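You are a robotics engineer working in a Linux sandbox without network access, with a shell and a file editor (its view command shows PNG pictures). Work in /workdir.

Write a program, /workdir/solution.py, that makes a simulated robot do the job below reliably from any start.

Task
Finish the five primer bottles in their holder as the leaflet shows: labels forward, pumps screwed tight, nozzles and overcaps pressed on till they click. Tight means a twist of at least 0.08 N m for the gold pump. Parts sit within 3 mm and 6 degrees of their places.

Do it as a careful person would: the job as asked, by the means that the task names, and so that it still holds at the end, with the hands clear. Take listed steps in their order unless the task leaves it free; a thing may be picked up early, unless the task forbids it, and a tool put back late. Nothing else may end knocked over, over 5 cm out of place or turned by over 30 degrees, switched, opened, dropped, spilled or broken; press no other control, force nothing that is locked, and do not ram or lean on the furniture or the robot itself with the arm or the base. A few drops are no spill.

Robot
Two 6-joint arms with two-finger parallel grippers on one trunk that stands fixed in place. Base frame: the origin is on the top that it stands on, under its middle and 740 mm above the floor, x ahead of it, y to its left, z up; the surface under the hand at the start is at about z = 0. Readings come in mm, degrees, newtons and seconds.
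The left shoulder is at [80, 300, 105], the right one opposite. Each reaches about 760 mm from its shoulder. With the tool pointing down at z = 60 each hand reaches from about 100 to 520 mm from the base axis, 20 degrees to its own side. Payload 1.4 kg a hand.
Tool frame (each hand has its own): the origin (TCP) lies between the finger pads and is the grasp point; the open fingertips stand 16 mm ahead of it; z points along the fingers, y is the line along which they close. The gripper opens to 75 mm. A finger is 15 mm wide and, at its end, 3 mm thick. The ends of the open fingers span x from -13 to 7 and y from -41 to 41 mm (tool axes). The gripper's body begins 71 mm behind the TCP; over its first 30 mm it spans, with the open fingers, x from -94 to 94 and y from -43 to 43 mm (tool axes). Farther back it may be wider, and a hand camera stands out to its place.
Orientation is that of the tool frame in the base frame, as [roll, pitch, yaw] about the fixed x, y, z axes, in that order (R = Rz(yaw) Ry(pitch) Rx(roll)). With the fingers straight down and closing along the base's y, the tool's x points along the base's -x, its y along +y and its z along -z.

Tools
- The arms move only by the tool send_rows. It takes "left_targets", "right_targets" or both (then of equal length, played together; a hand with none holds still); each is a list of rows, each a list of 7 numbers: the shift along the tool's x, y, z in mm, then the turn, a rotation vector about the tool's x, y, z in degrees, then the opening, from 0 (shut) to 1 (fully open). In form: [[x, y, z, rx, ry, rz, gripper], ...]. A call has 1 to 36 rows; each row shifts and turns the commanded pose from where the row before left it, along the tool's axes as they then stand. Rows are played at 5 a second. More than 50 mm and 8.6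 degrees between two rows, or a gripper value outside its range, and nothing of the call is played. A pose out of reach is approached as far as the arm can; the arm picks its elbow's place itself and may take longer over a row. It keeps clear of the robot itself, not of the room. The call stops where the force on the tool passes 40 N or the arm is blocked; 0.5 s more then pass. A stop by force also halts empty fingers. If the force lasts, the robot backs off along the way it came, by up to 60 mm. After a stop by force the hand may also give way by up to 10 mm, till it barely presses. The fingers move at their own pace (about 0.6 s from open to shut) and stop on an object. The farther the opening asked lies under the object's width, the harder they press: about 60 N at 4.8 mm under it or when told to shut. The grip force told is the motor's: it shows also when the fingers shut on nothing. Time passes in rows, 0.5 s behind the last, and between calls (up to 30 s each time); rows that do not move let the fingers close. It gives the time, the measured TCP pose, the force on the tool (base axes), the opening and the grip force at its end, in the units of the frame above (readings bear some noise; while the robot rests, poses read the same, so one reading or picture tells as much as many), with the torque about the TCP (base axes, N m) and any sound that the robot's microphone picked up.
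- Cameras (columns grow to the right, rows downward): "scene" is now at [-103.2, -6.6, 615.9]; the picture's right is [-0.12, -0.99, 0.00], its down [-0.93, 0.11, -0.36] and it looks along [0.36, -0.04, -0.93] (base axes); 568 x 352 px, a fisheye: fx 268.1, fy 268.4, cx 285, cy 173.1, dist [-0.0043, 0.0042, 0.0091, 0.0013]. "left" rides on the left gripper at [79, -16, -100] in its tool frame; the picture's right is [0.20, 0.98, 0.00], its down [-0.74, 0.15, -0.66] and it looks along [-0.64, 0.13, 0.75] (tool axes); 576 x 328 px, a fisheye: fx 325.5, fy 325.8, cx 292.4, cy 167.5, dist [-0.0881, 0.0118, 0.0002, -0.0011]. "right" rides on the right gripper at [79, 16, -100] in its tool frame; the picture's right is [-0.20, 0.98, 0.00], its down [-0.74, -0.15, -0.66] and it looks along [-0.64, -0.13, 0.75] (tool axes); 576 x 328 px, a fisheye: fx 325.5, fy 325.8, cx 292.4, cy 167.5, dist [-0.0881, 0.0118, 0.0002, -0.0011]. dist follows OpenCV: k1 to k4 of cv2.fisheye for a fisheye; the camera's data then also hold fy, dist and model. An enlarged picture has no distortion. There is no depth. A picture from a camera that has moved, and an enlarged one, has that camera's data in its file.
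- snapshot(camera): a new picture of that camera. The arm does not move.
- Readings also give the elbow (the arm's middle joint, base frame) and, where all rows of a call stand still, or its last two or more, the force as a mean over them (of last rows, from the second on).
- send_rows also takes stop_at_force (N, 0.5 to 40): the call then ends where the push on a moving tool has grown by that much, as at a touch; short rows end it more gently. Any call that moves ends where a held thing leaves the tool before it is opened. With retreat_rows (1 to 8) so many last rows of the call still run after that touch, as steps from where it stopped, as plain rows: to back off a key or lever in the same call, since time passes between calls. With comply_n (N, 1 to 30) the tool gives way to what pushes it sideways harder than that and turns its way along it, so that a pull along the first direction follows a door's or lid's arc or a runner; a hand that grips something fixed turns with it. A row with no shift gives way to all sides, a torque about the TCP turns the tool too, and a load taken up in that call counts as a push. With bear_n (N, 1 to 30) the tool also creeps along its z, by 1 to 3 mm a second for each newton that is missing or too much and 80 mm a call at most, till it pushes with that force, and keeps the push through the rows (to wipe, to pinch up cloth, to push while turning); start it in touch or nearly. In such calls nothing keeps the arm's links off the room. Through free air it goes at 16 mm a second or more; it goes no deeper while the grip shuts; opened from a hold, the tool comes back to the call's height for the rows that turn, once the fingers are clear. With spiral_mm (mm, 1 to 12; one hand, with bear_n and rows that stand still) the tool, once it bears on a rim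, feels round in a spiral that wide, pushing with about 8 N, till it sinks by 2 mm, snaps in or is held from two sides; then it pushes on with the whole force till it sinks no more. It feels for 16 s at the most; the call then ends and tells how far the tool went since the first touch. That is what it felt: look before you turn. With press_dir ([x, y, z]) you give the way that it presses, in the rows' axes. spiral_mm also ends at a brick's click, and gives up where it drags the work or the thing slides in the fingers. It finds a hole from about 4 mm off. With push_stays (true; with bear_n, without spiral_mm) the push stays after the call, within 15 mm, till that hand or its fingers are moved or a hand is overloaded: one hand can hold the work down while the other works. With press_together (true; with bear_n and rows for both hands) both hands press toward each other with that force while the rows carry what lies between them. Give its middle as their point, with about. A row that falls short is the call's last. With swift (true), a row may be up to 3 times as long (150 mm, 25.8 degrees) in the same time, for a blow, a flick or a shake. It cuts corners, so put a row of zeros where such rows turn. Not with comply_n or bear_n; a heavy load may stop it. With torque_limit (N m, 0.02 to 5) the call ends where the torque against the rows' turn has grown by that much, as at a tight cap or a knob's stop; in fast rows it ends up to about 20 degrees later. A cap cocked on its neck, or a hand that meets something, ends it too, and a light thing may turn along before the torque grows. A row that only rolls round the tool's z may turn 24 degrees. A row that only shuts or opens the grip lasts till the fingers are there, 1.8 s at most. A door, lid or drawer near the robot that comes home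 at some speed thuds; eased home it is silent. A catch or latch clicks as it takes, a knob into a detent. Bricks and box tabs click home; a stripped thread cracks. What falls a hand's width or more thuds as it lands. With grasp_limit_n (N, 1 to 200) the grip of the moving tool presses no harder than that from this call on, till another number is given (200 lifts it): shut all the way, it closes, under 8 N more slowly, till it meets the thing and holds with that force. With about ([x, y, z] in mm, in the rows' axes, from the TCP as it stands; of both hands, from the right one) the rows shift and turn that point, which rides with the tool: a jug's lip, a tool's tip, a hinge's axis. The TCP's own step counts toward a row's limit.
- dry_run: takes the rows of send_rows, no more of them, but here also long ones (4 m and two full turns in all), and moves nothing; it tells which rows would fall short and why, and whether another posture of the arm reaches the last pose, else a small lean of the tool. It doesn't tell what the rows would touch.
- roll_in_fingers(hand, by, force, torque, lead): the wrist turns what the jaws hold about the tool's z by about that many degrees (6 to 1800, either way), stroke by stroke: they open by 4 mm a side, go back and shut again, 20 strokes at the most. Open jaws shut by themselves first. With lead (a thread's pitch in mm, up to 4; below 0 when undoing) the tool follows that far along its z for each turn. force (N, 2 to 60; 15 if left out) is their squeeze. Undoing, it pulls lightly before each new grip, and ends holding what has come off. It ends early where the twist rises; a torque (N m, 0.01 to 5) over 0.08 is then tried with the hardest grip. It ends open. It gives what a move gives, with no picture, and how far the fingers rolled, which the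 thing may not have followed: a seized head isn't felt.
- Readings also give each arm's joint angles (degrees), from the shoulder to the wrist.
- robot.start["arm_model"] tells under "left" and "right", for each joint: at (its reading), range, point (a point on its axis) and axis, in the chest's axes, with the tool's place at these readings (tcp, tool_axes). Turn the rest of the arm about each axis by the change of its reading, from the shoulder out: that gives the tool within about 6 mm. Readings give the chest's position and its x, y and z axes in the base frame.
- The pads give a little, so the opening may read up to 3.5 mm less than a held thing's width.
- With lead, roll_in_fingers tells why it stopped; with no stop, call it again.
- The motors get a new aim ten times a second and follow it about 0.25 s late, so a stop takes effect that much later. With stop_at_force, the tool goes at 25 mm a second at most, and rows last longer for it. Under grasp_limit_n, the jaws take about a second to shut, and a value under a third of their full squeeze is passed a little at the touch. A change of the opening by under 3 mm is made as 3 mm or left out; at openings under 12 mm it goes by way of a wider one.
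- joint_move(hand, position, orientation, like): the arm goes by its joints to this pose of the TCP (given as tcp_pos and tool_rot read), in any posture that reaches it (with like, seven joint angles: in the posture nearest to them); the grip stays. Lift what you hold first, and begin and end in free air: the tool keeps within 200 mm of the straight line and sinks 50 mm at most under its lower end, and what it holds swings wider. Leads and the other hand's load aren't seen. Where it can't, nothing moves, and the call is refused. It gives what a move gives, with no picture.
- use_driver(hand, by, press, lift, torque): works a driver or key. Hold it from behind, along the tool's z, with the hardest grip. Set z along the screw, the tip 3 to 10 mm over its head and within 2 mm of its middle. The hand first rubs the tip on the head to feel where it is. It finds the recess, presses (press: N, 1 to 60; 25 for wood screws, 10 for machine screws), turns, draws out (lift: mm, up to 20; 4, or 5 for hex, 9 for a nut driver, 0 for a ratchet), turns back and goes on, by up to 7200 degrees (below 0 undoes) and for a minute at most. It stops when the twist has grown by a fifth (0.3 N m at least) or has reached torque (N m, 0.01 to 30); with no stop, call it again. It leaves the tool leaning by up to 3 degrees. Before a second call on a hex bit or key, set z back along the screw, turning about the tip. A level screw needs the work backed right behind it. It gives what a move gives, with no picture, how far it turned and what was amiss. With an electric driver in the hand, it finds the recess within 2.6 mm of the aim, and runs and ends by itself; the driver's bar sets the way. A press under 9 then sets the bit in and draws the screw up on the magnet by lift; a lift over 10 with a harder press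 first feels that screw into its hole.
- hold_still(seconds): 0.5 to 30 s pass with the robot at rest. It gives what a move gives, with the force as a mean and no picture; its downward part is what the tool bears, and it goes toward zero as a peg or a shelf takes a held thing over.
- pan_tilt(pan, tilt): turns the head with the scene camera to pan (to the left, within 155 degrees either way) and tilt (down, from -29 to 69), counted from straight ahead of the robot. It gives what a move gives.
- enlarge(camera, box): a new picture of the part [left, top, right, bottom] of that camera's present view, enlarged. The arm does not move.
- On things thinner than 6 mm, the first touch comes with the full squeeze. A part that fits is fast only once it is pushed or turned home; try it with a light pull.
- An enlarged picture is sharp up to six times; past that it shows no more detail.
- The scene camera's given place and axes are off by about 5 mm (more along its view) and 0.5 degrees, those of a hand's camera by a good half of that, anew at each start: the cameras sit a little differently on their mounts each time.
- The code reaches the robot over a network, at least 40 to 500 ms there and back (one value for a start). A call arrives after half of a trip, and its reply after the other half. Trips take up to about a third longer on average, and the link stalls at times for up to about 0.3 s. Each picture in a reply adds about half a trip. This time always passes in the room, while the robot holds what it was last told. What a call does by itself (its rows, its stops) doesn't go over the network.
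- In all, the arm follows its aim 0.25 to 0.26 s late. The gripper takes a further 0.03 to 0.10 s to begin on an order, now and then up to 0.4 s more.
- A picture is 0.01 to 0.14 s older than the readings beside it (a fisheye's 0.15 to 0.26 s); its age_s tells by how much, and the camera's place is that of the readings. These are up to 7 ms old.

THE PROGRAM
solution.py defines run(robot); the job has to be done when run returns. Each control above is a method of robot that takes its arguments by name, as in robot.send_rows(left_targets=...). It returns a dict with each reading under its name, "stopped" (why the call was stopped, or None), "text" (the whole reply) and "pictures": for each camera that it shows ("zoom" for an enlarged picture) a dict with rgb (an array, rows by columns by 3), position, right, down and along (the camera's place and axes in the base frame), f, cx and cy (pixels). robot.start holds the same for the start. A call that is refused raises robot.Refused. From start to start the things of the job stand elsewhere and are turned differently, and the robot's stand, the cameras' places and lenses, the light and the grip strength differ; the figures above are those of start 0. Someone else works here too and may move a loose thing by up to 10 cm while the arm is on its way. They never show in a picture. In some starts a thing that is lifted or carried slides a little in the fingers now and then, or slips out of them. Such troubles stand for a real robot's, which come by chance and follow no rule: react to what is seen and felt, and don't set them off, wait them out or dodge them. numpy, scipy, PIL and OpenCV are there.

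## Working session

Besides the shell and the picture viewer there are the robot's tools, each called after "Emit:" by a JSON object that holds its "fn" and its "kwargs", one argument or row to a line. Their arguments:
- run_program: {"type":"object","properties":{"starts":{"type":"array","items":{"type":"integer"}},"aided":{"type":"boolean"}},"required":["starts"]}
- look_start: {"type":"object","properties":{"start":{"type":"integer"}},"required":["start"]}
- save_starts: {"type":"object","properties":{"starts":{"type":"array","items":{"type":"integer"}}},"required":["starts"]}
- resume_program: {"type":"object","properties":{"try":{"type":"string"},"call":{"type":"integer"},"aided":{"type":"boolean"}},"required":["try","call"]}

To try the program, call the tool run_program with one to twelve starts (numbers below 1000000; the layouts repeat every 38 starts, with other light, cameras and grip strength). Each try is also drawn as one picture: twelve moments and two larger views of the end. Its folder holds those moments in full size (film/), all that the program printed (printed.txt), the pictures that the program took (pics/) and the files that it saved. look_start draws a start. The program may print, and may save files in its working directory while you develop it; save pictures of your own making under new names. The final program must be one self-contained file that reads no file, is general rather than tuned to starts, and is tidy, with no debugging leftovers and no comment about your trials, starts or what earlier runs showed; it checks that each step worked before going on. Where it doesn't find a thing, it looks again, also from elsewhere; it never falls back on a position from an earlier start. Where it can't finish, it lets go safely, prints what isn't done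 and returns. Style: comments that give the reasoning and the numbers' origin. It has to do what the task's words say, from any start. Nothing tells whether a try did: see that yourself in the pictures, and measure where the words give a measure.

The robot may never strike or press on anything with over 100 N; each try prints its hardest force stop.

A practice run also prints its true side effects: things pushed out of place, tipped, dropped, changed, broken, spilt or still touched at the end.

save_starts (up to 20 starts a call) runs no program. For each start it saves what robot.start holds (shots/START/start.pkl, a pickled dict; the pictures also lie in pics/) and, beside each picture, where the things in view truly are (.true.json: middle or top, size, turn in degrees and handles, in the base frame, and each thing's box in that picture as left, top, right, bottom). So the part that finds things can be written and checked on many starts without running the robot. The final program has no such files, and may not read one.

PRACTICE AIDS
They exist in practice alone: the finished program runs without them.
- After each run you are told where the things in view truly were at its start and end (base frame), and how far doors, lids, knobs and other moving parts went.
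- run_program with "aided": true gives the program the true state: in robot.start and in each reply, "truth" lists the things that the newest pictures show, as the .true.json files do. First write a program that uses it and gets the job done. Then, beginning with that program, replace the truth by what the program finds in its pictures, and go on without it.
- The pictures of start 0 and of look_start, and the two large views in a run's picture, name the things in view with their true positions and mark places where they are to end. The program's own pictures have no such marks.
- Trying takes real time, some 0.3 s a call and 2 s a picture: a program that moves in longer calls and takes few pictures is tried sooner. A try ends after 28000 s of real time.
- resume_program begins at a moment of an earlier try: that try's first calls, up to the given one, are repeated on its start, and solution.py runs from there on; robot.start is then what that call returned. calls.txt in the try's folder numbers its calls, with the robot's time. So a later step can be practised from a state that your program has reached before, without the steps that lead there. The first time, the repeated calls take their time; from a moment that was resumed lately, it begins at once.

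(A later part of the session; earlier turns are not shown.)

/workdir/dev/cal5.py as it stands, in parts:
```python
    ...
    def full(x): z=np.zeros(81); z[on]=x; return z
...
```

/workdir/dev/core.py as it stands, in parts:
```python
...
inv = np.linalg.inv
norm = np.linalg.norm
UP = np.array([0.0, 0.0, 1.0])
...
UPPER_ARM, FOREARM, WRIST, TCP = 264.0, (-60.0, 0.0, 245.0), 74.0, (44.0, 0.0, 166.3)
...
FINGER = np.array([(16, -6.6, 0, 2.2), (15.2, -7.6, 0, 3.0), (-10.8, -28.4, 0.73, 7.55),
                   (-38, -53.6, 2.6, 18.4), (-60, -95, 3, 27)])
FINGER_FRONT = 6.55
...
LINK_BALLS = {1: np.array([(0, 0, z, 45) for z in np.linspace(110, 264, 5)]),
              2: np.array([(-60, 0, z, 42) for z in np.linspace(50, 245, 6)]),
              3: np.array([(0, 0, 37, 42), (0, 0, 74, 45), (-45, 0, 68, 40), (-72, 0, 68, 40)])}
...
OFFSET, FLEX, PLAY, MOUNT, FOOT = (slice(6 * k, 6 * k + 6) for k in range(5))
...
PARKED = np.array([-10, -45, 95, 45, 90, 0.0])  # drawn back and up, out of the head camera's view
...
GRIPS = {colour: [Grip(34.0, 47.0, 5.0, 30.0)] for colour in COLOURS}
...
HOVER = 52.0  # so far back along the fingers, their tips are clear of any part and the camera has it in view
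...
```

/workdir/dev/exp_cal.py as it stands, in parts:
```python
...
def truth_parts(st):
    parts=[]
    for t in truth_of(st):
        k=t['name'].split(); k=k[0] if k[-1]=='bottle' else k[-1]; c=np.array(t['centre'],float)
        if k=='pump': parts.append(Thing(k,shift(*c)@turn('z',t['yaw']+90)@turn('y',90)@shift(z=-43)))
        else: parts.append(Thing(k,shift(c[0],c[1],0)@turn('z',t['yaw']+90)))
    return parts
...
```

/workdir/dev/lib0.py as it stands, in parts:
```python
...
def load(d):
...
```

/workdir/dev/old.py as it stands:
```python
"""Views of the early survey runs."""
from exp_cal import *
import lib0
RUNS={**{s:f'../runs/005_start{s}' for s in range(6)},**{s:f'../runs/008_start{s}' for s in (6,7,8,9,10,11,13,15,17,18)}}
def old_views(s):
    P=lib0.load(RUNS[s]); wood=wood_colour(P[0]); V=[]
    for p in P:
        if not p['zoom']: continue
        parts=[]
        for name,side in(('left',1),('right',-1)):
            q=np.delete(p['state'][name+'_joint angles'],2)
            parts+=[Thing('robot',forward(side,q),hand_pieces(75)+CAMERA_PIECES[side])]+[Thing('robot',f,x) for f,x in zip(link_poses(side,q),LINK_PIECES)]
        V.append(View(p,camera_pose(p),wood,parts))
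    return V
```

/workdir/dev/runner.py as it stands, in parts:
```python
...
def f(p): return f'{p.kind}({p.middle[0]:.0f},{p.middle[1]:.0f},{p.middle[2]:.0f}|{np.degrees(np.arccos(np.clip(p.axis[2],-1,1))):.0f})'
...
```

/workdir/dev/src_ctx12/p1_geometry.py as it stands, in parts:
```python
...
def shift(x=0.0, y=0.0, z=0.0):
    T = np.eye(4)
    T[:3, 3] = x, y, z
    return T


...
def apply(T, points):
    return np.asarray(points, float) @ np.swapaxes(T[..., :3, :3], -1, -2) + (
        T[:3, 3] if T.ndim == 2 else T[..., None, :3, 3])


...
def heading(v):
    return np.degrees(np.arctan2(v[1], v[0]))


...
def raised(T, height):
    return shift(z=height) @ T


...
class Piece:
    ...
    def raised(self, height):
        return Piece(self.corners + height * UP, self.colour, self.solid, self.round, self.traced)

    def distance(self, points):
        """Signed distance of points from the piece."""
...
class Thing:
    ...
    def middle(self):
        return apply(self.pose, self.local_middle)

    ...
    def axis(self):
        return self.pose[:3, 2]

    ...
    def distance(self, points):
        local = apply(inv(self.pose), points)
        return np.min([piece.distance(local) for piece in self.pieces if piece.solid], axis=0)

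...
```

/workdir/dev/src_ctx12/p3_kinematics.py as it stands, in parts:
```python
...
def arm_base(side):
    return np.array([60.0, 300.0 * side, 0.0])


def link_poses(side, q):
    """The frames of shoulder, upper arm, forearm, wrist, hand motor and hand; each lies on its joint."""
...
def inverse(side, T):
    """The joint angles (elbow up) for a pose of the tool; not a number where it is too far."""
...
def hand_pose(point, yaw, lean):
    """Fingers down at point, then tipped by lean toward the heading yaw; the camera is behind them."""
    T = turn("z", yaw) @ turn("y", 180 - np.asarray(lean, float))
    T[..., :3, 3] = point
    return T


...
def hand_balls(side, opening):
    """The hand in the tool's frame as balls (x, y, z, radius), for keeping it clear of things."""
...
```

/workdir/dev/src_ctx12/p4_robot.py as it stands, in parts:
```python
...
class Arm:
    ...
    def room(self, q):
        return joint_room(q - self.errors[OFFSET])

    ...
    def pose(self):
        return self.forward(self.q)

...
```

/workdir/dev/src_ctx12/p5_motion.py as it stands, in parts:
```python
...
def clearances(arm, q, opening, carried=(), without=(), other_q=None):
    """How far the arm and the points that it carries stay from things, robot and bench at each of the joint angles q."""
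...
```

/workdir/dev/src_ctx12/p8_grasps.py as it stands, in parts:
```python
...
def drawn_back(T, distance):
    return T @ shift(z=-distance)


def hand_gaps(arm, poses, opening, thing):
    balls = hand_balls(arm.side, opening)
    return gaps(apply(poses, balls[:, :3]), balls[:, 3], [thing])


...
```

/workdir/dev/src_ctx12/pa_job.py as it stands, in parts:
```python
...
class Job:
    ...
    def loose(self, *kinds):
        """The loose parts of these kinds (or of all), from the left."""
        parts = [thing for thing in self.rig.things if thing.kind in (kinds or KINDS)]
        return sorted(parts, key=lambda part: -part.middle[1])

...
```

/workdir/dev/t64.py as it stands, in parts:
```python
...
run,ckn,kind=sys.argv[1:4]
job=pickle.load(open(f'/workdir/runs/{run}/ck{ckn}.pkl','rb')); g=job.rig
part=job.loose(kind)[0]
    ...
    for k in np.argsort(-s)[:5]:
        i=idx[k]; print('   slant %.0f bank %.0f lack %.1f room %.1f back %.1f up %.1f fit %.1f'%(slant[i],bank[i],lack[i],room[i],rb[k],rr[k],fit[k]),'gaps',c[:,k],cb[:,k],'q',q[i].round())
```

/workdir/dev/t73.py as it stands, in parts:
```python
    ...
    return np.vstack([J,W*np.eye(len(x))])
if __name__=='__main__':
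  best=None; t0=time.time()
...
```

```bash
cd /workdir/dev; sed -n 1,30p src/p7_survey.py; cat > t75.py <<'EOF'
from runner import *
import sys
def capsule_gaps(p,r,a,b,radius):
    a,u=np.array(a,float),np.subtract(b,a); t=np.clip((p-a)@u/(u@u),0,1); return (norm(p-a-t[...,None]*u,axis=-1)-r-radius).min(-1)
def ctrl(arm,q):
    q=q-arm.errors[OFFSET]; fr=link_poses(1,q); hb=hand_balls(1,75.); hand=apply(fr[-1]@shift(*TCP),hb[:,:3]); r=hb[:,3]+9*(hb[:,2]>-60)
    links=np.concatenate([apply(fr[k],b[:,:3]) for k,b in LINK_BALLS.items() if k>1],-2); lr=np.concatenate([b[:,3] for k,b in LINK_BALLS.items() if k>1])
    allp=np.concatenate([hand,links],-2); allr=np.r_[r,lr]
    return np.array([capsule_gaps(hand-arm_base(1),r,(2,-73,44),(2,73,44),31),capsule_gaps(apply(inv(fr[0]),hand),r,(17,0,102),(-5,5,124),43),
      capsule_gaps(apply(inv(fr[1]),hand),r,(-14,15,20),(16,4,267),41),capsule_gaps(allp,allr,(22,7,17),(-175,-13,587),15),capsule_gaps(allp,allr,(-3,2,76),(17,-5,28),29)])
if __name__=='__main__':
 run,ckn,kind=sys.argv[1:4]
 job=pickle.load(open(f'/workdir/runs/{run}/ck{ckn}.pkl','rb')); g=job.rig
 part=job.loose(kind)[0]; print(f(part))
 print([ (t.kind,t.middle.round()) for t in g.things if t is not part and t.distance(part.middle[None]).min()<120])
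 for arm in g.arms:
  for gi,grip in enumerate(GRIPS[kind]):
    spins = heading(part.pose[2, :3]) + np.arange(0, 360, 6)
    turns, leans = (each.ravel() for each in np.meshgrid(np.arange(len(spins)), np.arange(-180, 180, 3.75)))
    poses = part.pose @ hand_pose((0, 0, grip.height), spins[turns], leans) @ shift(-grip.aside, 0, -grip.depth)
    slant = np.degrees(np.arccos(np.clip(-poses[:, 2, 2], -1, 1)))
    bank = np.degrees(np.arcsin(np.clip(abs(poses[:, 2, 1]), 0, 1)))
    tips = [(x, y * (grip.opening / 2 + 2.5), 16) for x in (FINGER_FRONT, FINGER[1, 1]) for y in (1, -1)]
    lack = np.maximum(2.2 - apply(poses, tips)[..., 2].min(-1), 0)
    upward = UP - poses[:, :3, 1] * poses[:, 2:3, 1]
    poses[:, :3, 3] += upward * (lack / np.maximum(upward[:, 2], 0.1))[:, None]
    q=arm.inverse(poses); room=arm.room(q)
    ok=(slant<75)&(bank<55)&(lack<6)&(room>-2)
    print(arm.name,gi,'n',ok.sum())
    if not ok.any(): continue
    idx=np.flatnonzero(ok); c=clearances(arm,q[idx],grip.opening,(),[part],PARKED); cc=ctrl(arm,q[idx])
    qb=arm.inverse(drawn_back(poses[idx],HOVER)); rb=arm.room(qb); qr=arm.inverse(raised(poses[idx],30)); rr=arm.room(qr)
    cb=clearances(arm,np.nan_to_num(qb),grip.opening,(),[part],PARKED); ccb=ctrl(arm,np.nan_to_num(qb)).min(0); ccr=ctrl(arm,np.nan_to_num(qr)).min(0)
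    fit=np.min([hand_gaps(arm, drawn_back(poses[idx], d), grip.opening, part) for d in (0,12,24,38)],0)
    s=np.min([c[0],c[2],cc.min(0)+4,room[idx],fit*2],0)
    for k in np.argsort(-s)[:5]:
        i=idx[k]; print('   slant %.0f bank %.0f lack %.1f room %.1f back %.1f up %.1f fit %.1f'%(slant[i],bank[i],lack[i],room[i],rb[k],rr[k],fit[k]),'gaps',c[:,k],'ctrl',cc[:,k].round(),'%.0f %.0f'%(ccb[k],ccr[k]),'q',q[i].round())
EOF
python t75.py 046_start17 1016 nozzle; python t75.py 046_start2 670 pump
```

```text
# ======================================================================================
# Finding the bench's fittings
# ======================================================================================

def slab(xs, ys, zs):
    return box(xs, ys, zs, "other", traced=False)


# What else is there, with a little to spare: these count from the holder's middle ...
FITTINGS = [[slab((-90, 165), (-720, -495), (0, 75)), slab((110, 420), (-900, -495), (0, 350))],  # tester stand
            [slab((425, 600), (-900, 700), (0, 900))], [slab((-600, 600), (620, 800), (0, 900))]]  # wall, shelves
# ... and these from the base: the head's pole and the arms' feet.
SHAPES["pole"] = [lathe([(53, 0), (53, 45)], "robot"),
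                  Piece([(x + dx, y, z) for x, z in ((5, 0), (-185, 600)) for dx in (-42, 42) for y in (-38, 38)], "robot")]
SHAPES["foot"] = [slab((-37, 36), (-101, 101), (0, 8))]
# The leaflet is a board that leans back by 26 degrees; its frame lies in the middle of its foot.
SHAPES["leaflet"] = [
    Piece(apply(turn("y", 26), list(itertools.product((0, 4), (-210, 210), (0, 306)))), "white"),
    Piece([(x, y, z) for x, z in ((6, 0), (175, 0), (140, 272)) for y in (-208, 208)], "other", traced=False)]


def top_view(views, colours, xs, ys, z):
    """How much each point of a grid at that height has one of these colours, in the view that says most."""
    points = np.stack([*np.meshgrid(xs, ys, indexing="ij"), np.full((len(xs), len(ys)), z)], -1)
    result = np.zeros(points.shape[:2], np.float32)
    for view in views:
        pixels = view.project(points)
        result = np.maximum(result, view.shows(pixels) * sum(sample(view.likeness(c), pixels) for c in colours))
nozzle(106,379,7|0)
[('foot', array([ 60., 300.,   4.]))]
left 0 n 1475
   slant 19 bank 0 lack 2.3 room 27.1 back 14.5 up 18.8 fit 5.5 gaps [ 1.5  0.5 11.9] ctrl [ -0.  -3.  -3. 308. 303.] 2 -10 q [-29. -14. 148.  63. 100. -29.]
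   slant 23 bank 0 lack 2.7 room 27.1 back 14.2 up 18.4 fit 5.5 gaps [-0.2  0.9 12. ] ctrl [ -3.  -4.  -1. 304. 299.] 1 -13 q [-24. -11. 148.  63. 102. -29.]
   slant 38 bank 0 lack 3.6 room 21.2 back 9.3 up 13.6 fit 5.5 gaps [-2.  -8.2  3.4] ctrl [ 13.  22.  -5. 330. 329.] 9 -8 q [-50.  15. 134.  70.  96.  -7.]
   slant 15 bank 0 lack 2.0 room 26.8 back 15.0 up 19.4 fit 5.5 gaps [ 0.9 -1.5 11.7] ctrl [  2.  -2.  -6. 298. 306.] 2 -8 q [-34. -17. 148.  63.  98. -29.]
   slant 38 bank 0 lack 3.6 room 21.6 back 9.6 up 13.9 fit 5.5 gaps [-2.  -9.9  3.4] ctrl [ 16.  21.  -6. 327. 327.] 8 -9 q [-46.  14. 134.  69.  98.  -9.]
left 1 n 956
   slant 19 bank 0 lack 4.4 room 27.2 back 14.6 up 18.9 fit 5.5 gaps [ 2.   0.5 11.9] ctrl [  0.  -2.  -3. 308. 303.] 3 -10 q [-29. -14. 148.  63. 100. -29.]
   slant 23 bank 0 lack 4.8 room 27.2 back 14.2 up 18.4 fit 5.5 gaps [ 0.2  1.  12. ] ctrl [ -2.  -4.  -1. 304. 299.] 2 -12 q [-24. -11. 148.  63. 102. -29.]
   slant 38 bank 0 lack 5.9 room 21.5 back 9.5 up 13.9 fit 5.5 gaps [-1.4 -9.3  3.4] ctrl [ 17.  22.  -6. 328. 327.] 9 -8 q [-46.  14. 134.  69.  98.  -9.]
   slant 38 bank 0 lack 5.9 room 21.2 back 9.2 up 13.6 fit 5.5 gaps [-2.  -7.6  3.4] ctrl [ 14.  22.  -5. 331. 330.] 10 -8 q [-50.  15. 133.  70.  96.  -7.]
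   slant 38 bank 0 lack 5.9 room 20.9 back 9.0 up 13.4 fit 5.5 gaps [-2.1 -6.1  3.4] ctrl [ 11.  23.  -3. 334. 333.] 11 -6 q [-54.  15. 133.  70.  95.  -5.]
left 2 n 1481
   slant 19 bank 0 lack 0.9 room 27.6 back 14.7 up 19.0 fit 5.5 gaps [ 4.8  0.4 11.9] ctrl [  3.   0.  -4. 309. 304.] 5 -8 q [-29. -13. 147.  63. 100. -29.]
   slant 38 bank 0 lack 3.2 room 21.3 back 9.4 up 13.8 fit 5.5 gaps [-0.3 -7.6  3.4] ctrl [ 18.  23.  -4. 330. 329.] 10 -7 q [-46.  15. 133.  69.  98.  -9.]
   slant 23 bank 0 lack 1.4 room 27.3 back 14.3 up 18.5 fit 5.5 gaps [-0.5  1.  12. ] ctrl [  0.  -1.  -2. 305. 300.] 4 -10 q [-23. -10. 147.  63. 102. -29.]
   slant 11 bank 0 lack 0.0 room 26.1 back 15.3 up 19.9 fit 5.5 gaps [ 4.3 -0.1 13.1] ctrl [  3.  -4.  -5. 283. 306.] 0 -9 q [-36. -21. 149.  62.  97. -31.]
   slant 38 bank 0 lack 3.2 room 21.0 back 9.1 up 13.5 fit 5.5 gaps [-0.8 -5.8  3.4] ctrl [ 16.  24.  -3. 333. 332.] 11 -6 q [-50.  15. 133.  70.  96.  -7.]
right 0 n 98
   slant 49 bank 0 lack 3.1 room 1.7 back 29.9 up -90.0 fit 5.5 gaps [ -5.3 -24.    3.5] ctrl [412. 461. 230.  70. 113.] 85 257 q [88. 72. 26. 33. 93.  4.]
   slant 49 bank 0 lack 3.1 room 2.6 back 30.3 up -90.0 fit 5.5 gaps [ -5.3 -24.    3.5] ctrl [410. 459. 231.  76. 117.] 93 257 q [87. 72. 27. 33. 88. -1.]
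   slant 49 bank 0 lack 3.1 room -0.0 back 29.1 up -90.0 fit 5.5 gaps [ -5.3 -24.    3.5] ctrl [410. 459. 230.  80. 116.] 100 257 q [86. 73. 25. 34. 83. -5.]
   slant 52 bank 0 lack 3.1 room 15.4 back 37.0 up 7.9 fit 5.5 gaps [ -5.2 -24.   -9.2] ctrl [412. 462. 235.  92. 135.] 110 93 q [84. 66. 40. 22. 77. -9.]
   slant 52 bank 0 lack 3.1 room 9.8 back 33.0 up -1.3 fit 5.5 gaps [ -5.2 -24.   -9.2] ctrl [417. 467. 233.  96. 132.] 117 95 q [ 83.  69.  34.  26.  71. -14.]
right 1 n 102
   slant 49 bank 0 lack 5.6 room -1.0 back 28.5 up -90.0 fit 5.5 gaps [ -5.3 -24.    3.5] ctrl [415. 464. 229.  63. 107.] 77 257 q [89. 73. 24. 35. 99.  9.]
   slant 49 bank 0 lack 5.6 room 3.8 back 30.5 up -90.0 fit 5.5 gaps [ -5.3 -24.    3.5] ctrl [411. 460. 231.  71. 116.] 85 257 q [88. 71. 28. 32. 93.  4.]
   slant 49 bank 0 lack 5.6 room 4.6 back 31.0 up -90.0 fit 5.5 gaps [ -5.3 -24.    3.5] ctrl [409. 458. 231.  77. 120.] 93 257 q [87. 71. 29. 32. 88. -1.]
   slant 49 bank 0 lack 5.6 room 2.3 back 29.8 up -90.0 fit 5.5 gaps [ -5.3 -24.    3.5] ctrl [409. 458. 230.  81. 119.] 100 257 q [86. 72. 27. 33. 83. -5.]
   slant 52 bank 0 lack 5.6 room 16.5 back 37.6 up 9.3 fit 5.5 gaps [ -5.2 -24.   -9.2] ctrl [411. 461. 235.  93. 137.] 111 94 q [ 84.  66.  41.  22.  77. -10.]
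right 2 n 97
   slant 49 bank 0 lack 0.0 room -0.7 back 29.1 up -90.0 fit 5.5 gaps [ -4.1 -24.    5. ] ctrl [413. 462. 230.  69. 110.] 85 257 q [88. 73. 24. 35. 93.  4.]
   slant 49 bank 0 lack 0.0 room 0.4 back 29.5 up -90.0 fit 5.5 gaps [ -4.1 -24.    5. ] ctrl [411. 460. 230.  75. 114.] 93 257 q [87. 73. 25. 34. 88. -1.]
   slant 52 bank 0 lack 0.0 room 14.6 back 36.5 up 6.6 fit 5.5 gaps [ -4.  -24.   -7.6] ctrl [413. 463. 235.  92. 135.] 110 92 q [84. 67. 39. 23. 77. -9.]
   slant 52 bank 0 lack 0.0 room 8.8 back 32.5 up -4.0 fit 5.5 gaps [ -4.  -24.   -7.6] ctrl [418. 467. 233.  95. 131.] 117 93 q [ 83.  69.  33.  27.  71. -14.]
   slant 52 bank 0 lack 0.0 room 3.4 back 29.4 up -90.0 fit 5.5 gaps [-13.8 -24.   -7.6] ctrl [430. 480. 231.  52. 105.] 58 256 q [ 91.  72.  28.  31. 110.  18.]
pump(157,-291,12|90)
[('holder', array([300., -53.,  13.])), ('rack', array([ 359., -294.,   29.])), ('foot', array([  60., -300.,    4.])), ('nozzle', array([ 118., -389.,    7.]))]
left 0 n 102
   slant 26 bank 18 lack 4.8 room 14.8 back 17.5 up 2.1 fit 5.5 gaps [ 19.3 -17.3  13.8] ctrl [381. 419. 200. 128. 177.] 140 126 q [ 79.  60.  40.  56.  79. -66.]
   slant 26 bank 24 lack 5.9 room 23.9 back 27.9 up 16.0 fit 5.5 gaps [ 27.1 -24.   13.2] ctrl [372. 408. 207. 114. 175.] 124 116 q [ 83.  56.  49.  49.  90. -65.]
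   slant 25 bank 24 lack 5.6 room 17.8 back 21.5 up 7.8 fit 5.5 gaps [ 25.7 -24.   12.8] ctrl [372. 407. 203. 107. 167.] 114 107 q [ 84.  59.  43.  53.  94. -64.]
   slant 29 bank 18 lack 5.0 room 20.3 back 23.2 up 11.0 fit 5.5 gaps [ 12.7 -12.1  14.1] ctrl [379. 420. 204. 135. 186.] 149 136 q [ 78.  57.  45.  52.  75. -67.]
   slant 24 bank 24 lack 5.3 room 9.7 back 13.1 up -90.0 fit 5.5 gaps [ 24.5 -24.   12.4] ctrl [372. 407. 194.  98. 154.] 103 256 q [ 85.  64.  35.  59.  97. -62.]
left 1 n 363
   slant 55 bank 54 lack 3.7 room 49.8 back 50.6 up 49.8 fit 2.9 gaps [ 12.6 -19.8  12.4] ctrl [333. 370. 241.  76.  92.] 63 81 q [ 88.  40.  98. -12. 101. -70.]
   slant 55 bank 54 lack 3.5 room 50.9 back 52.1 up 50.8 fit 2.9 gaps [ 11.5 -24.   12.2] ctrl [340. 377. 241.  71.  94.] 58 77 q [ 89.  41.  95.  -9. 106. -69.]
   slant 54 bank 54 lack 3.3 room 52.0 back 53.6 up 52.0 fit 2.8 gaps [ 10.2 -24.   12. ] ctrl [337. 381. 240.  67.  97.] 53 72 q [ 90.  43.  92.  -6. 110. -68.]
   slant 48 bank 48 lack 3.0 room 54.0 back 55.4 up 54.0 fit 2.8 gaps [ 13.9 -24.   12.3] ctrl [343. 385. 237.  77. 119.] 68 82 q [ 89.  44.  85.   6. 107. -66.]
   slant 54 bank 54 lack 3.1 room 53.3 back 54.1 up 53.3 fit 2.8 gaps [  8.9 -24.   11.7] ctrl [335. 378. 239.  63. 100.] 48 68 q [ 91.  45.  88.  -2. 114. -67.]
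left 2 n 344
   slant 42 bank 42 lack 0.0 room 36.1 back 44.0 up 31.9 fit 4.3 gaps [ 12.  -24.   19.9] ctrl [355. 396. 225.  66. 137.] 60 70 q [ 92.  55.  61.  29. 113. -60.]
   slant 36 bank 36 lack 0.0 room 23.2 back 30.5 up 16.7 fit 4.3 gaps [ 14.5 -24.   22.2] ctrl [364. 403. 210.  68. 141.] 68 70 q [ 91.  60.  48.  42. 109. -59.]
   slant 48 bank 48 lack 0.0 room 45.8 back 52.5 up 42.7 fit 4.3 gaps [  9.4 -24.   18. ] ctrl [348. 391. 232.  59. 123.] 49 63 q [ 93.  52.  71.  16. 116. -62.]
   slant 48 bank 48 lack 0.0 room 50.5 back 56.6 up 47.6 fit 4.3 gaps [ 10.5 -24.   16.9] ctrl [349. 392. 234.  64. 122.] 55 69 q [ 92.  49.  76.  12. 112. -64.]
   slant 30 bank 30 lack 0.0 room 13.1 back 20.5 up 1.4 fit 4.3 gaps [ 15.8 -24.   23.4] ctrl [373. 411. 202.  76. 143.] 81 75 q [ 89.  63.  38.  51. 102. -60.]
left 3 n 320
   slant 52 bank 42 lack 0.6 room 52.0 back 50.9 up 51.9 fit 4.3 gaps [  9.3 -24.   14.2] ctrl [358. 392. 239. 107. 133.] 114 112 q [ 83.  42.  88.  -1.  76. -68.]
   slant 50 bank 36 lack 0.5 room 53.1 back 51.4 up 53.0 fit 4.3 gaps [ 12.4 -24.   14.6] ctrl [369. 402. 237. 120. 153.] 134 125 q [ 81.  44.  82.   7.  69. -67.]
   slant 53 bank 36 lack 0.7 room 50.4 back 48.4 up 50.4 fit 4.3 gaps [ 12.3 -24.   10.9] ctrl [366. 399. 237. 126. 153.] 141 131 q [ 80.  44.  84.   4.  65. -67.]
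   slant 35 bank 30 lack 0.0 room 32.0 back 40.2 up 26.3 fit 4.3 gaps [ 11.8 -24.   18.5] ctrl [381. 422. 221.  96. 161.] 105 99 q [ 86.  54.  57.  34.  88. -63.]
   slant 40 bank 36 lack 0.0 room 43.7 back 52.7 up 39.5 fit 4.3 gaps [ 10.  -24.   16.2] ctrl [375. 417. 229.  91. 152.] 97 95 q [ 87.  49.  69.  22.  91. -64.]
left 4 n 391
   slant 42 bank 42 lack 0.0 room 9.1 back 7.8 up 9.1 fit 3.1 gaps [ 12.1 -15.   19.2] ctrl [331. 362. 236. 140. 158.] 134 146 q [ 76.  37.  94.  10. 103. 107.]
   slant 18 bank 18 lack 0.0 room 7.8 back 7.3 up 7.8 fit 3.1 gaps [ 11.7 -20.2  30.6] ctrl [355. 393. 196. 157. 193.] 160 158 q [ 74.  56.  49.  59.  95. 108.]
   slant 36 bank 36 lack 0.0 room 8.4 back 7.2 up 8.4 fit 3.1 gaps [ 12.  -21.9  21.5] ctrl [336. 376. 229. 149. 169.] 146 153 q [ 76.  40.  85.  21. 101. 108.]
   slant 48 bank 48 lack 0.0 room 10.1 back 8.6 up 10.1 fit 3.0 gaps [12.4 -7.2 17.2] ctrl [316. 349. 240. 130. 135.] 119 137 q [ 77.  36. 101.  -2. 106. 106.]
   slant 24 bank 24 lack 0.0 room 7.8 back 7.1 up 7.8 fit 3.0 gaps [ 11.7 -23.   27.3] ctrl [347. 387. 210. 157. 184.] 161 160 q [ 74.  49.  64.  45.  97. 108.]
right 0 n 340
   slant 29 bank 18 lack 5.4 room 24.6 back 12.0 up 16.7 fit 5.5 gaps [  2.6 -10.4  13.1] ctrl [ 42.   3.   4. 199. 195.] 22 4 q [ 35.   3. 136.  65. 106.   7.]
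   slant 26 bank 18 lack 5.1 room 26.2 back 13.3 up 18.2 fit 5.5 gaps [  3.7 -16.3  12.9] ctrl [ 40.  -6.  -1. 199. 194.] 18 0 q [ 36.  -1. 138.  63. 106.   6.]
   slant 22 bank 12 lack 3.3 room 26.9 back 14.1 up 18.9 fit 5.5 gaps [  0.1 -16.1  12.7] ctrl [ 42.  -6.  -7. 208. 203.] 10 -5 q [ 31.  -2. 138.  63. 102.  -0.]
   slant 31 bank 18 lack 5.6 room 23.0 back 10.5 up 15.3 fit 5.5 gaps [-3.9 -5.  13.1] ctrl [ 44.  11.   9. 200. 196.] 26 8 q [ 34.   7. 134.  67. 106.   7.]
   slant 25 bank 12 lack 3.6 room 25.3 back 12.7 up 17.4 fit 5.5 gaps [ -4.  -10.4  12.8] ctrl [ 44.   2.  -2. 208. 203.] 14 -2 q [ 31.   3. 136.  64. 102.   1.]
right 1 n 1016
   slant 55 bank 54 lack 3.7 room 12.2 back 0.7 up 4.7 fit 0.5 gaps [ 2.5  6.  12.4] ctrl [ 17.  22.  41. 265. 263.] 29 18 q [-33.  17. 134.  77.  58. -74.]
   slant 57 bank 54 lack 4.1 room 12.6 back 0.9 up 4.9 fit 0.4 gaps [11.9  5.2 12.8] ctrl [  2.  17.  37. 265. 263.] 24 15 q [-39.  16. 136.  77.  56. -78.]
   slant 56 bank 54 lack 3.9 room 12.5 back 0.8 up 4.9 fit 0.4 gaps [ 8.7  5.6 12.6] ctrl [ 10.  20.  39. 265. 263.] 27 17 q [-36.  17. 135.  77.  57. -76.]
   slant 51 bank 48 lack 3.6 room 15.2 back 3.0 up 7.2 fit 0.4 gaps [ 4.1  5.4 13.1] ctrl [  8.  14.  30. 261. 259.] 21 14 q [-35.   9. 138.  74.  57. -73.]
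   slant 52 bank 48 lack 3.8 room 15.2 back 2.9 up 7.1 fit 0.3 gaps [ 9.9  5.  13.3] ctrl [  0.  11.  30. 261. 259.] 18 12 q [-38.   9. 139.  74.  56. -76.]
right 2 n 1011
   slant 56 bank 54 lack 0.1 room 12.4 back 1.0 up 4.6 fit 2.8 gaps [12.3  5.5 12.6] ctrl [  7.   4.  27. 265. 263.] 13 -1 q [-41.  16. 137.  77.  61. -80.]
   slant 57 bank 54 lack 0.3 room 12.4 back 1.0 up 4.5 fit 2.8 gaps [14.6  5.7 12.8] ctrl [  2.   1.  25. 265. 263.] 11 -3 q [-44.  16. 138.  77.  59. -82.]
   slant 55 bank 54 lack 0.0 room 12.4 back 1.0 up 4.6 fit 2.5 gaps [ 6.8  5.4 13. ] ctrl [ 13.   6.  29. 265. 263.] 14 0 q [-38.  17. 136.  77.  62. -78.]
   slant 50 bank 48 lack 0.0 room 14.6 back 2.7 up 6.5 fit 2.5 gaps [ 4.5  5.3 14. ] ctrl [ 12.   1.  25. 262. 260.] 10 -2 q [-37.   9. 139.  75.  62. -76.]
   slant 51 bank 48 lack 0.0 room 14.5 back 2.6 up 6.3 fit 2.8 gaps [10.3  5.4 13.1] ctrl [  6.  -2.  23. 262. 260.] 7 -4 q [-40.   9. 140.  75.  61. -78.]
right 3 n 1005
   slant 48 bank 42 lack 0.6 room 21.4 back 8.7 up 12.6 fit 2.8 gaps [12.   0.5  8.2] ctrl [  2.   3.  19. 164. 158.] 1 -4 q [ 51.   9. 146.  68. 116.  37.]
   slant 54 bank 54 lack 0.0 room 11.4 back 0.3 up 3.7 fit 4.3 gaps [ 4.4  1.4 14.7] ctrl [ -0.  -2.  21. 269. 267.] 7 -13 q [-36.  17. 136.  78.  68. -78.]
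   slant 52 bank 48 lack 0.5 room 20.8 back 8.1 up 11.8 fit 4.3 gaps [12.3  1.   6.7] ctrl [ -2.   7.  10. 139. 133.] -4 -8 q [ 58.  10. 146.  69. 118.  44.]
   slant 50 bank 42 lack 0.8 room 20.8 back 8.3 up 12.2 fit 0.6 gaps [9.7 0.5 1.3] ctrl [  7.   6.  23. 172. 167.] 6 -1 q [ 49.  12. 144.  69. 116.  36.]
   slant 53 bank 48 lack 0.7 room 20.3 back 7.8 up 11.5 fit 2.9 gaps [9.5 1.4 0.7] ctrl [  3.  10.  16. 148. 142.] 2 -4 q [ 55.  13. 145.  69. 118.  44.]
right 4 n 957
   slant 37 bank 36 lack 0.0 room 28.0 back 14.1 up 20.0 fit 2.6 gaps [10.7 -1.4 14.1] ctrl [ 10.   5.  26. 177. 174.] 42 12 q [ 49.   4. 137.  62. 120.  24.]
   slant 44 bank 42 lack 0.5 room 24.2 back 10.8 up 16.6 fit 2.5 gaps [ 5.1  1.8 12.7] ctrl [  7.  19.  40. 174. 168.] 55 22 q [ 51.  12. 134.  65. 123.  31.]
   slant 43 bank 42 lack 0.0 room 26.2 back 12.4 up 18.4 fit 2.6 gaps [12.   0.6 12.5] ctrl [  0.  12.  35. 172. 163.] 47 14 q [ 53.   9. 136.  63. 124.  30.]
   slant 50 bank 48 lack 0.6 room 21.9 back 8.8 up 14.5 fit 2.5 gaps [ 5.   3.4 12.4] ctrl [ -1.  27.  49. 163. 155.] 48 24 q [ 54.  16. 133.  68. 126.  38.]
   slant 32 bank 30 lack 0.0 room 29.3 back 15.5 up 21.3 fit 2.6 gaps [ 8.9 -5.1 16.3] ctrl [ 21.  -1.  18. 184. 180.] 38 11 q [ 45.   1. 138.  60. 116.  17.]
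```

```bash
cd /workdir/dev; cat t24.py | head -30; ls ../shots | head -50 | tr '\n' ' '; grep -n "nozzle" ../runs/046_start17/log.txt | grep stock | cut -c1-900 | head -2
```

```text
from old import *
from dbg import *
import sys
for s in map(int,sys.argv[1:]):
    t0=time.time(); V=old_views(s); H=find_holder(V); v=max(V,key=lambda v:len(Outline(v,H,[]).pixels)); H.pose=Fit([v],H,[],[10,10,.01,.01,.01,3],reach=8).pose
    K=Thing('rack',H.pose@shift(60.5,-240.3)); K.pose=Fit(V,K,[],[5,5,.01,.01,.01,1],reach=8).pose
    known=[H,K,find_leaflet(V,H)]+[Thing('pole',np.eye(4))]+[Thing('other',H.pose,p) for p in FITTINGS]; T=truth_parts(s); M=[]; HOOK[:]=[lambda w,p:M.append(p)]
    P=find_parts(V,{k:n+1 for k,n in KINDS.items()},known); near=lambda p,L:any(p.kind==t.kind and norm(p.middle-t.middle)<16 for t in L); f=lambda p:f'{p.kind[:3]}({p.middle[0]:.0f},{p.middle[1]:.0f})'
    extra=find_parts(V,{'pump':5-sum(p.kind=='pump' for p in P)},known+P,odd=True); P+=extra
    rej=sorted([m for m in M if not near(m,P)],key=lambda m:-m.quality)[:2]
    print(s,f'{time.time()-t0:.0f}s',len(P),[k for k,n in KINDS.items() if sum(p.kind==k for p in P)>n],'low',[f'{f(p)}{p.quality:.2f}' for p in P if p.quality<.72],'miss',[f(t) for t in T if not near(t,P)],'rej',[f'{f(p)}{p.quality:.2f}' for p in rej],'odd',[(f(p),p.axis[2].round(2),round(p.quality,2)) for p in extra],flush=True)

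0 1 10 11 12 13 14 15 16 17 18 19 2 3 4 5 6 7 8 9 2:stock [107 135s 143r] ['green(331,647,38|0)0.97', 'pink(310,575,38|0)0.96', 'orange(187,472,38|0)0.83', 'purple(390,418,38|0)0.97', 'nozzle(162,394,7|0)1.00', 'nozzle(106,378,7|0)0.85', 'yellow(372,344,38|0)0.94', 'nozzle(435,277,7|0)0.98', 'nozzle(374,271,7|0)0.87', 'nozzle(177,255,7|0)1.00', 'overcap(442,229,15|0)1.00', 'pump(208,147,12|90)0.95', 'overcap(376,135,15|0)0.94', 'overcap(30,95,15|0)0.84', 'pump(210,92,12|90)0.97', 'pump(392,-1,12|90)0.96', 'overcap(194,-49,15|0)0.86', 'pump(483,-62,12|90)0.97', 'pump(482,-115,12|90)0.93', 'overcap(409,-135,15|0)0.89']
127:stock [378 536s 540r] ['nozzle(162,396,7|0)1.00', 'nozzle(105,379,7|0)1.00', 'nozzle(435,277,7|0)0.97', 'nozzle(374,270,7|0)1.00', 'nozzle(177,255,7|0)1.00', 'overcap(442,229,15|0)1.00', 'pump(227,144,12|90)0.95', 'overcap(376,135,15|0)0.92', 'overcap(30,95,15|0)0.84', 'pump(391,-2,12|90)0.96', 'overcap(194,-49,15|0)0.85', 'pump(483,-62,12|90)0.98', 'pump(482,-116,13|90)0.92', 'overcap(409,-135,15|0)0.91']
```

```bash
cd /workdir/dev; cat > t76.py <<'EOF'
from old import *
import sys
A=[]
for s in range(20):
    for t in truth_parts(s): A.append((s,t.kind,*t.middle,np.degrees(np.arccos(np.clip(t.axis[2],-1,1)))))
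P=np.array([a[2:4] for a in A]); print(len(A),P.min(0),P.max(0))
d=np.minimum(norm(P-(80,300),axis=1),norm(P-(80,-300),axis=1))
for k in np.argsort(d)[:22]: print(A[k][0],A[k][1],P[k].round(),round(d[k]),round(A[k][5]))
print()
for k in np.argsort(P[:,0])[:14]: print(A[k][0],A[k][1],P[k].round(),round(d[k]),round(A[k][5]))
im=np.full((700,1500,3),255,np.uint8)
col=dict(pump=(0,160,220),nozzle=(160,160,160),overcap=(0,0,0))
for a in A: cv2.circle(im,(int(750-a[3]),int(600-a[2])),5,col.get(a[1],(200,0,0)),-1)
for y in (300,-300): cv2.rectangle(im,(750-y-101,600-96),(750-y+101,600-23),(0,0,255),1)
cv2.circle(im,(750,600),53,(0,0,255),1)
cv2.imwrite('/workdir/pics/a.png',im)
EOF
python t76.py
```

```text
348 [  10. -555.] [637. 646.]
11 pink [157. 285.] 78 0
2 pump [ 160. -288.] 81 90
9 nozzle [ 173. -277.] 96 0
0 overcap [ 172. -327.] 96 0
3 overcap [ 136. -220.] 98 0
15 nozzle [ 180. -293.] 100 0
18 overcap [ 168. -242.] 105 0
17 nozzle [177. 253.] 108 0
15 pump [ 157. -376.] 108 90
10 overcap [ 192. -303.] 112 0
9 orange [175. 239.] 113 0
15 pump [ 182. -246.] 115 90
15 pump [ 193. -336.] 119 90
10 overcap [ 175. -221.] 124 0
3 nozzle [185. 234.] 124 0
15 overcap [ 156. -201.] 125 0
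10 pump [ 188. -364.] 126 90
0 pump [ 150. -191.] 130 90
0 nozzle [213. 310.] 133 0
14 overcap [ 213. -288.] 134 0
2 overcap [ 134. -428.] 139 0
19 pink [174. 404.] 140 0

6 overcap [  10. -150.] 166 0
19 nozzle [  26. -142.] 167 0
4 pink [ 28. 477.] 184 0
17 overcap [30. 94.] 212 0
6 nozzle [ 32. 154.] 154 0
7 nozzle [  36. -102.] 203 0
1 nozzle [ 68. -62.] 238 0
8 green [ 71. 151.] 149 0
19 pump [ 81. -77.] 223 90
16 overcap [83. 10.] 290 0
1 pink [ 93. 152.] 149 0
11 pump [ 99. -76.] 225 90
12 purple [103. 141.] 161 0
0 nozzle [ 104. -122.] 180 0
```

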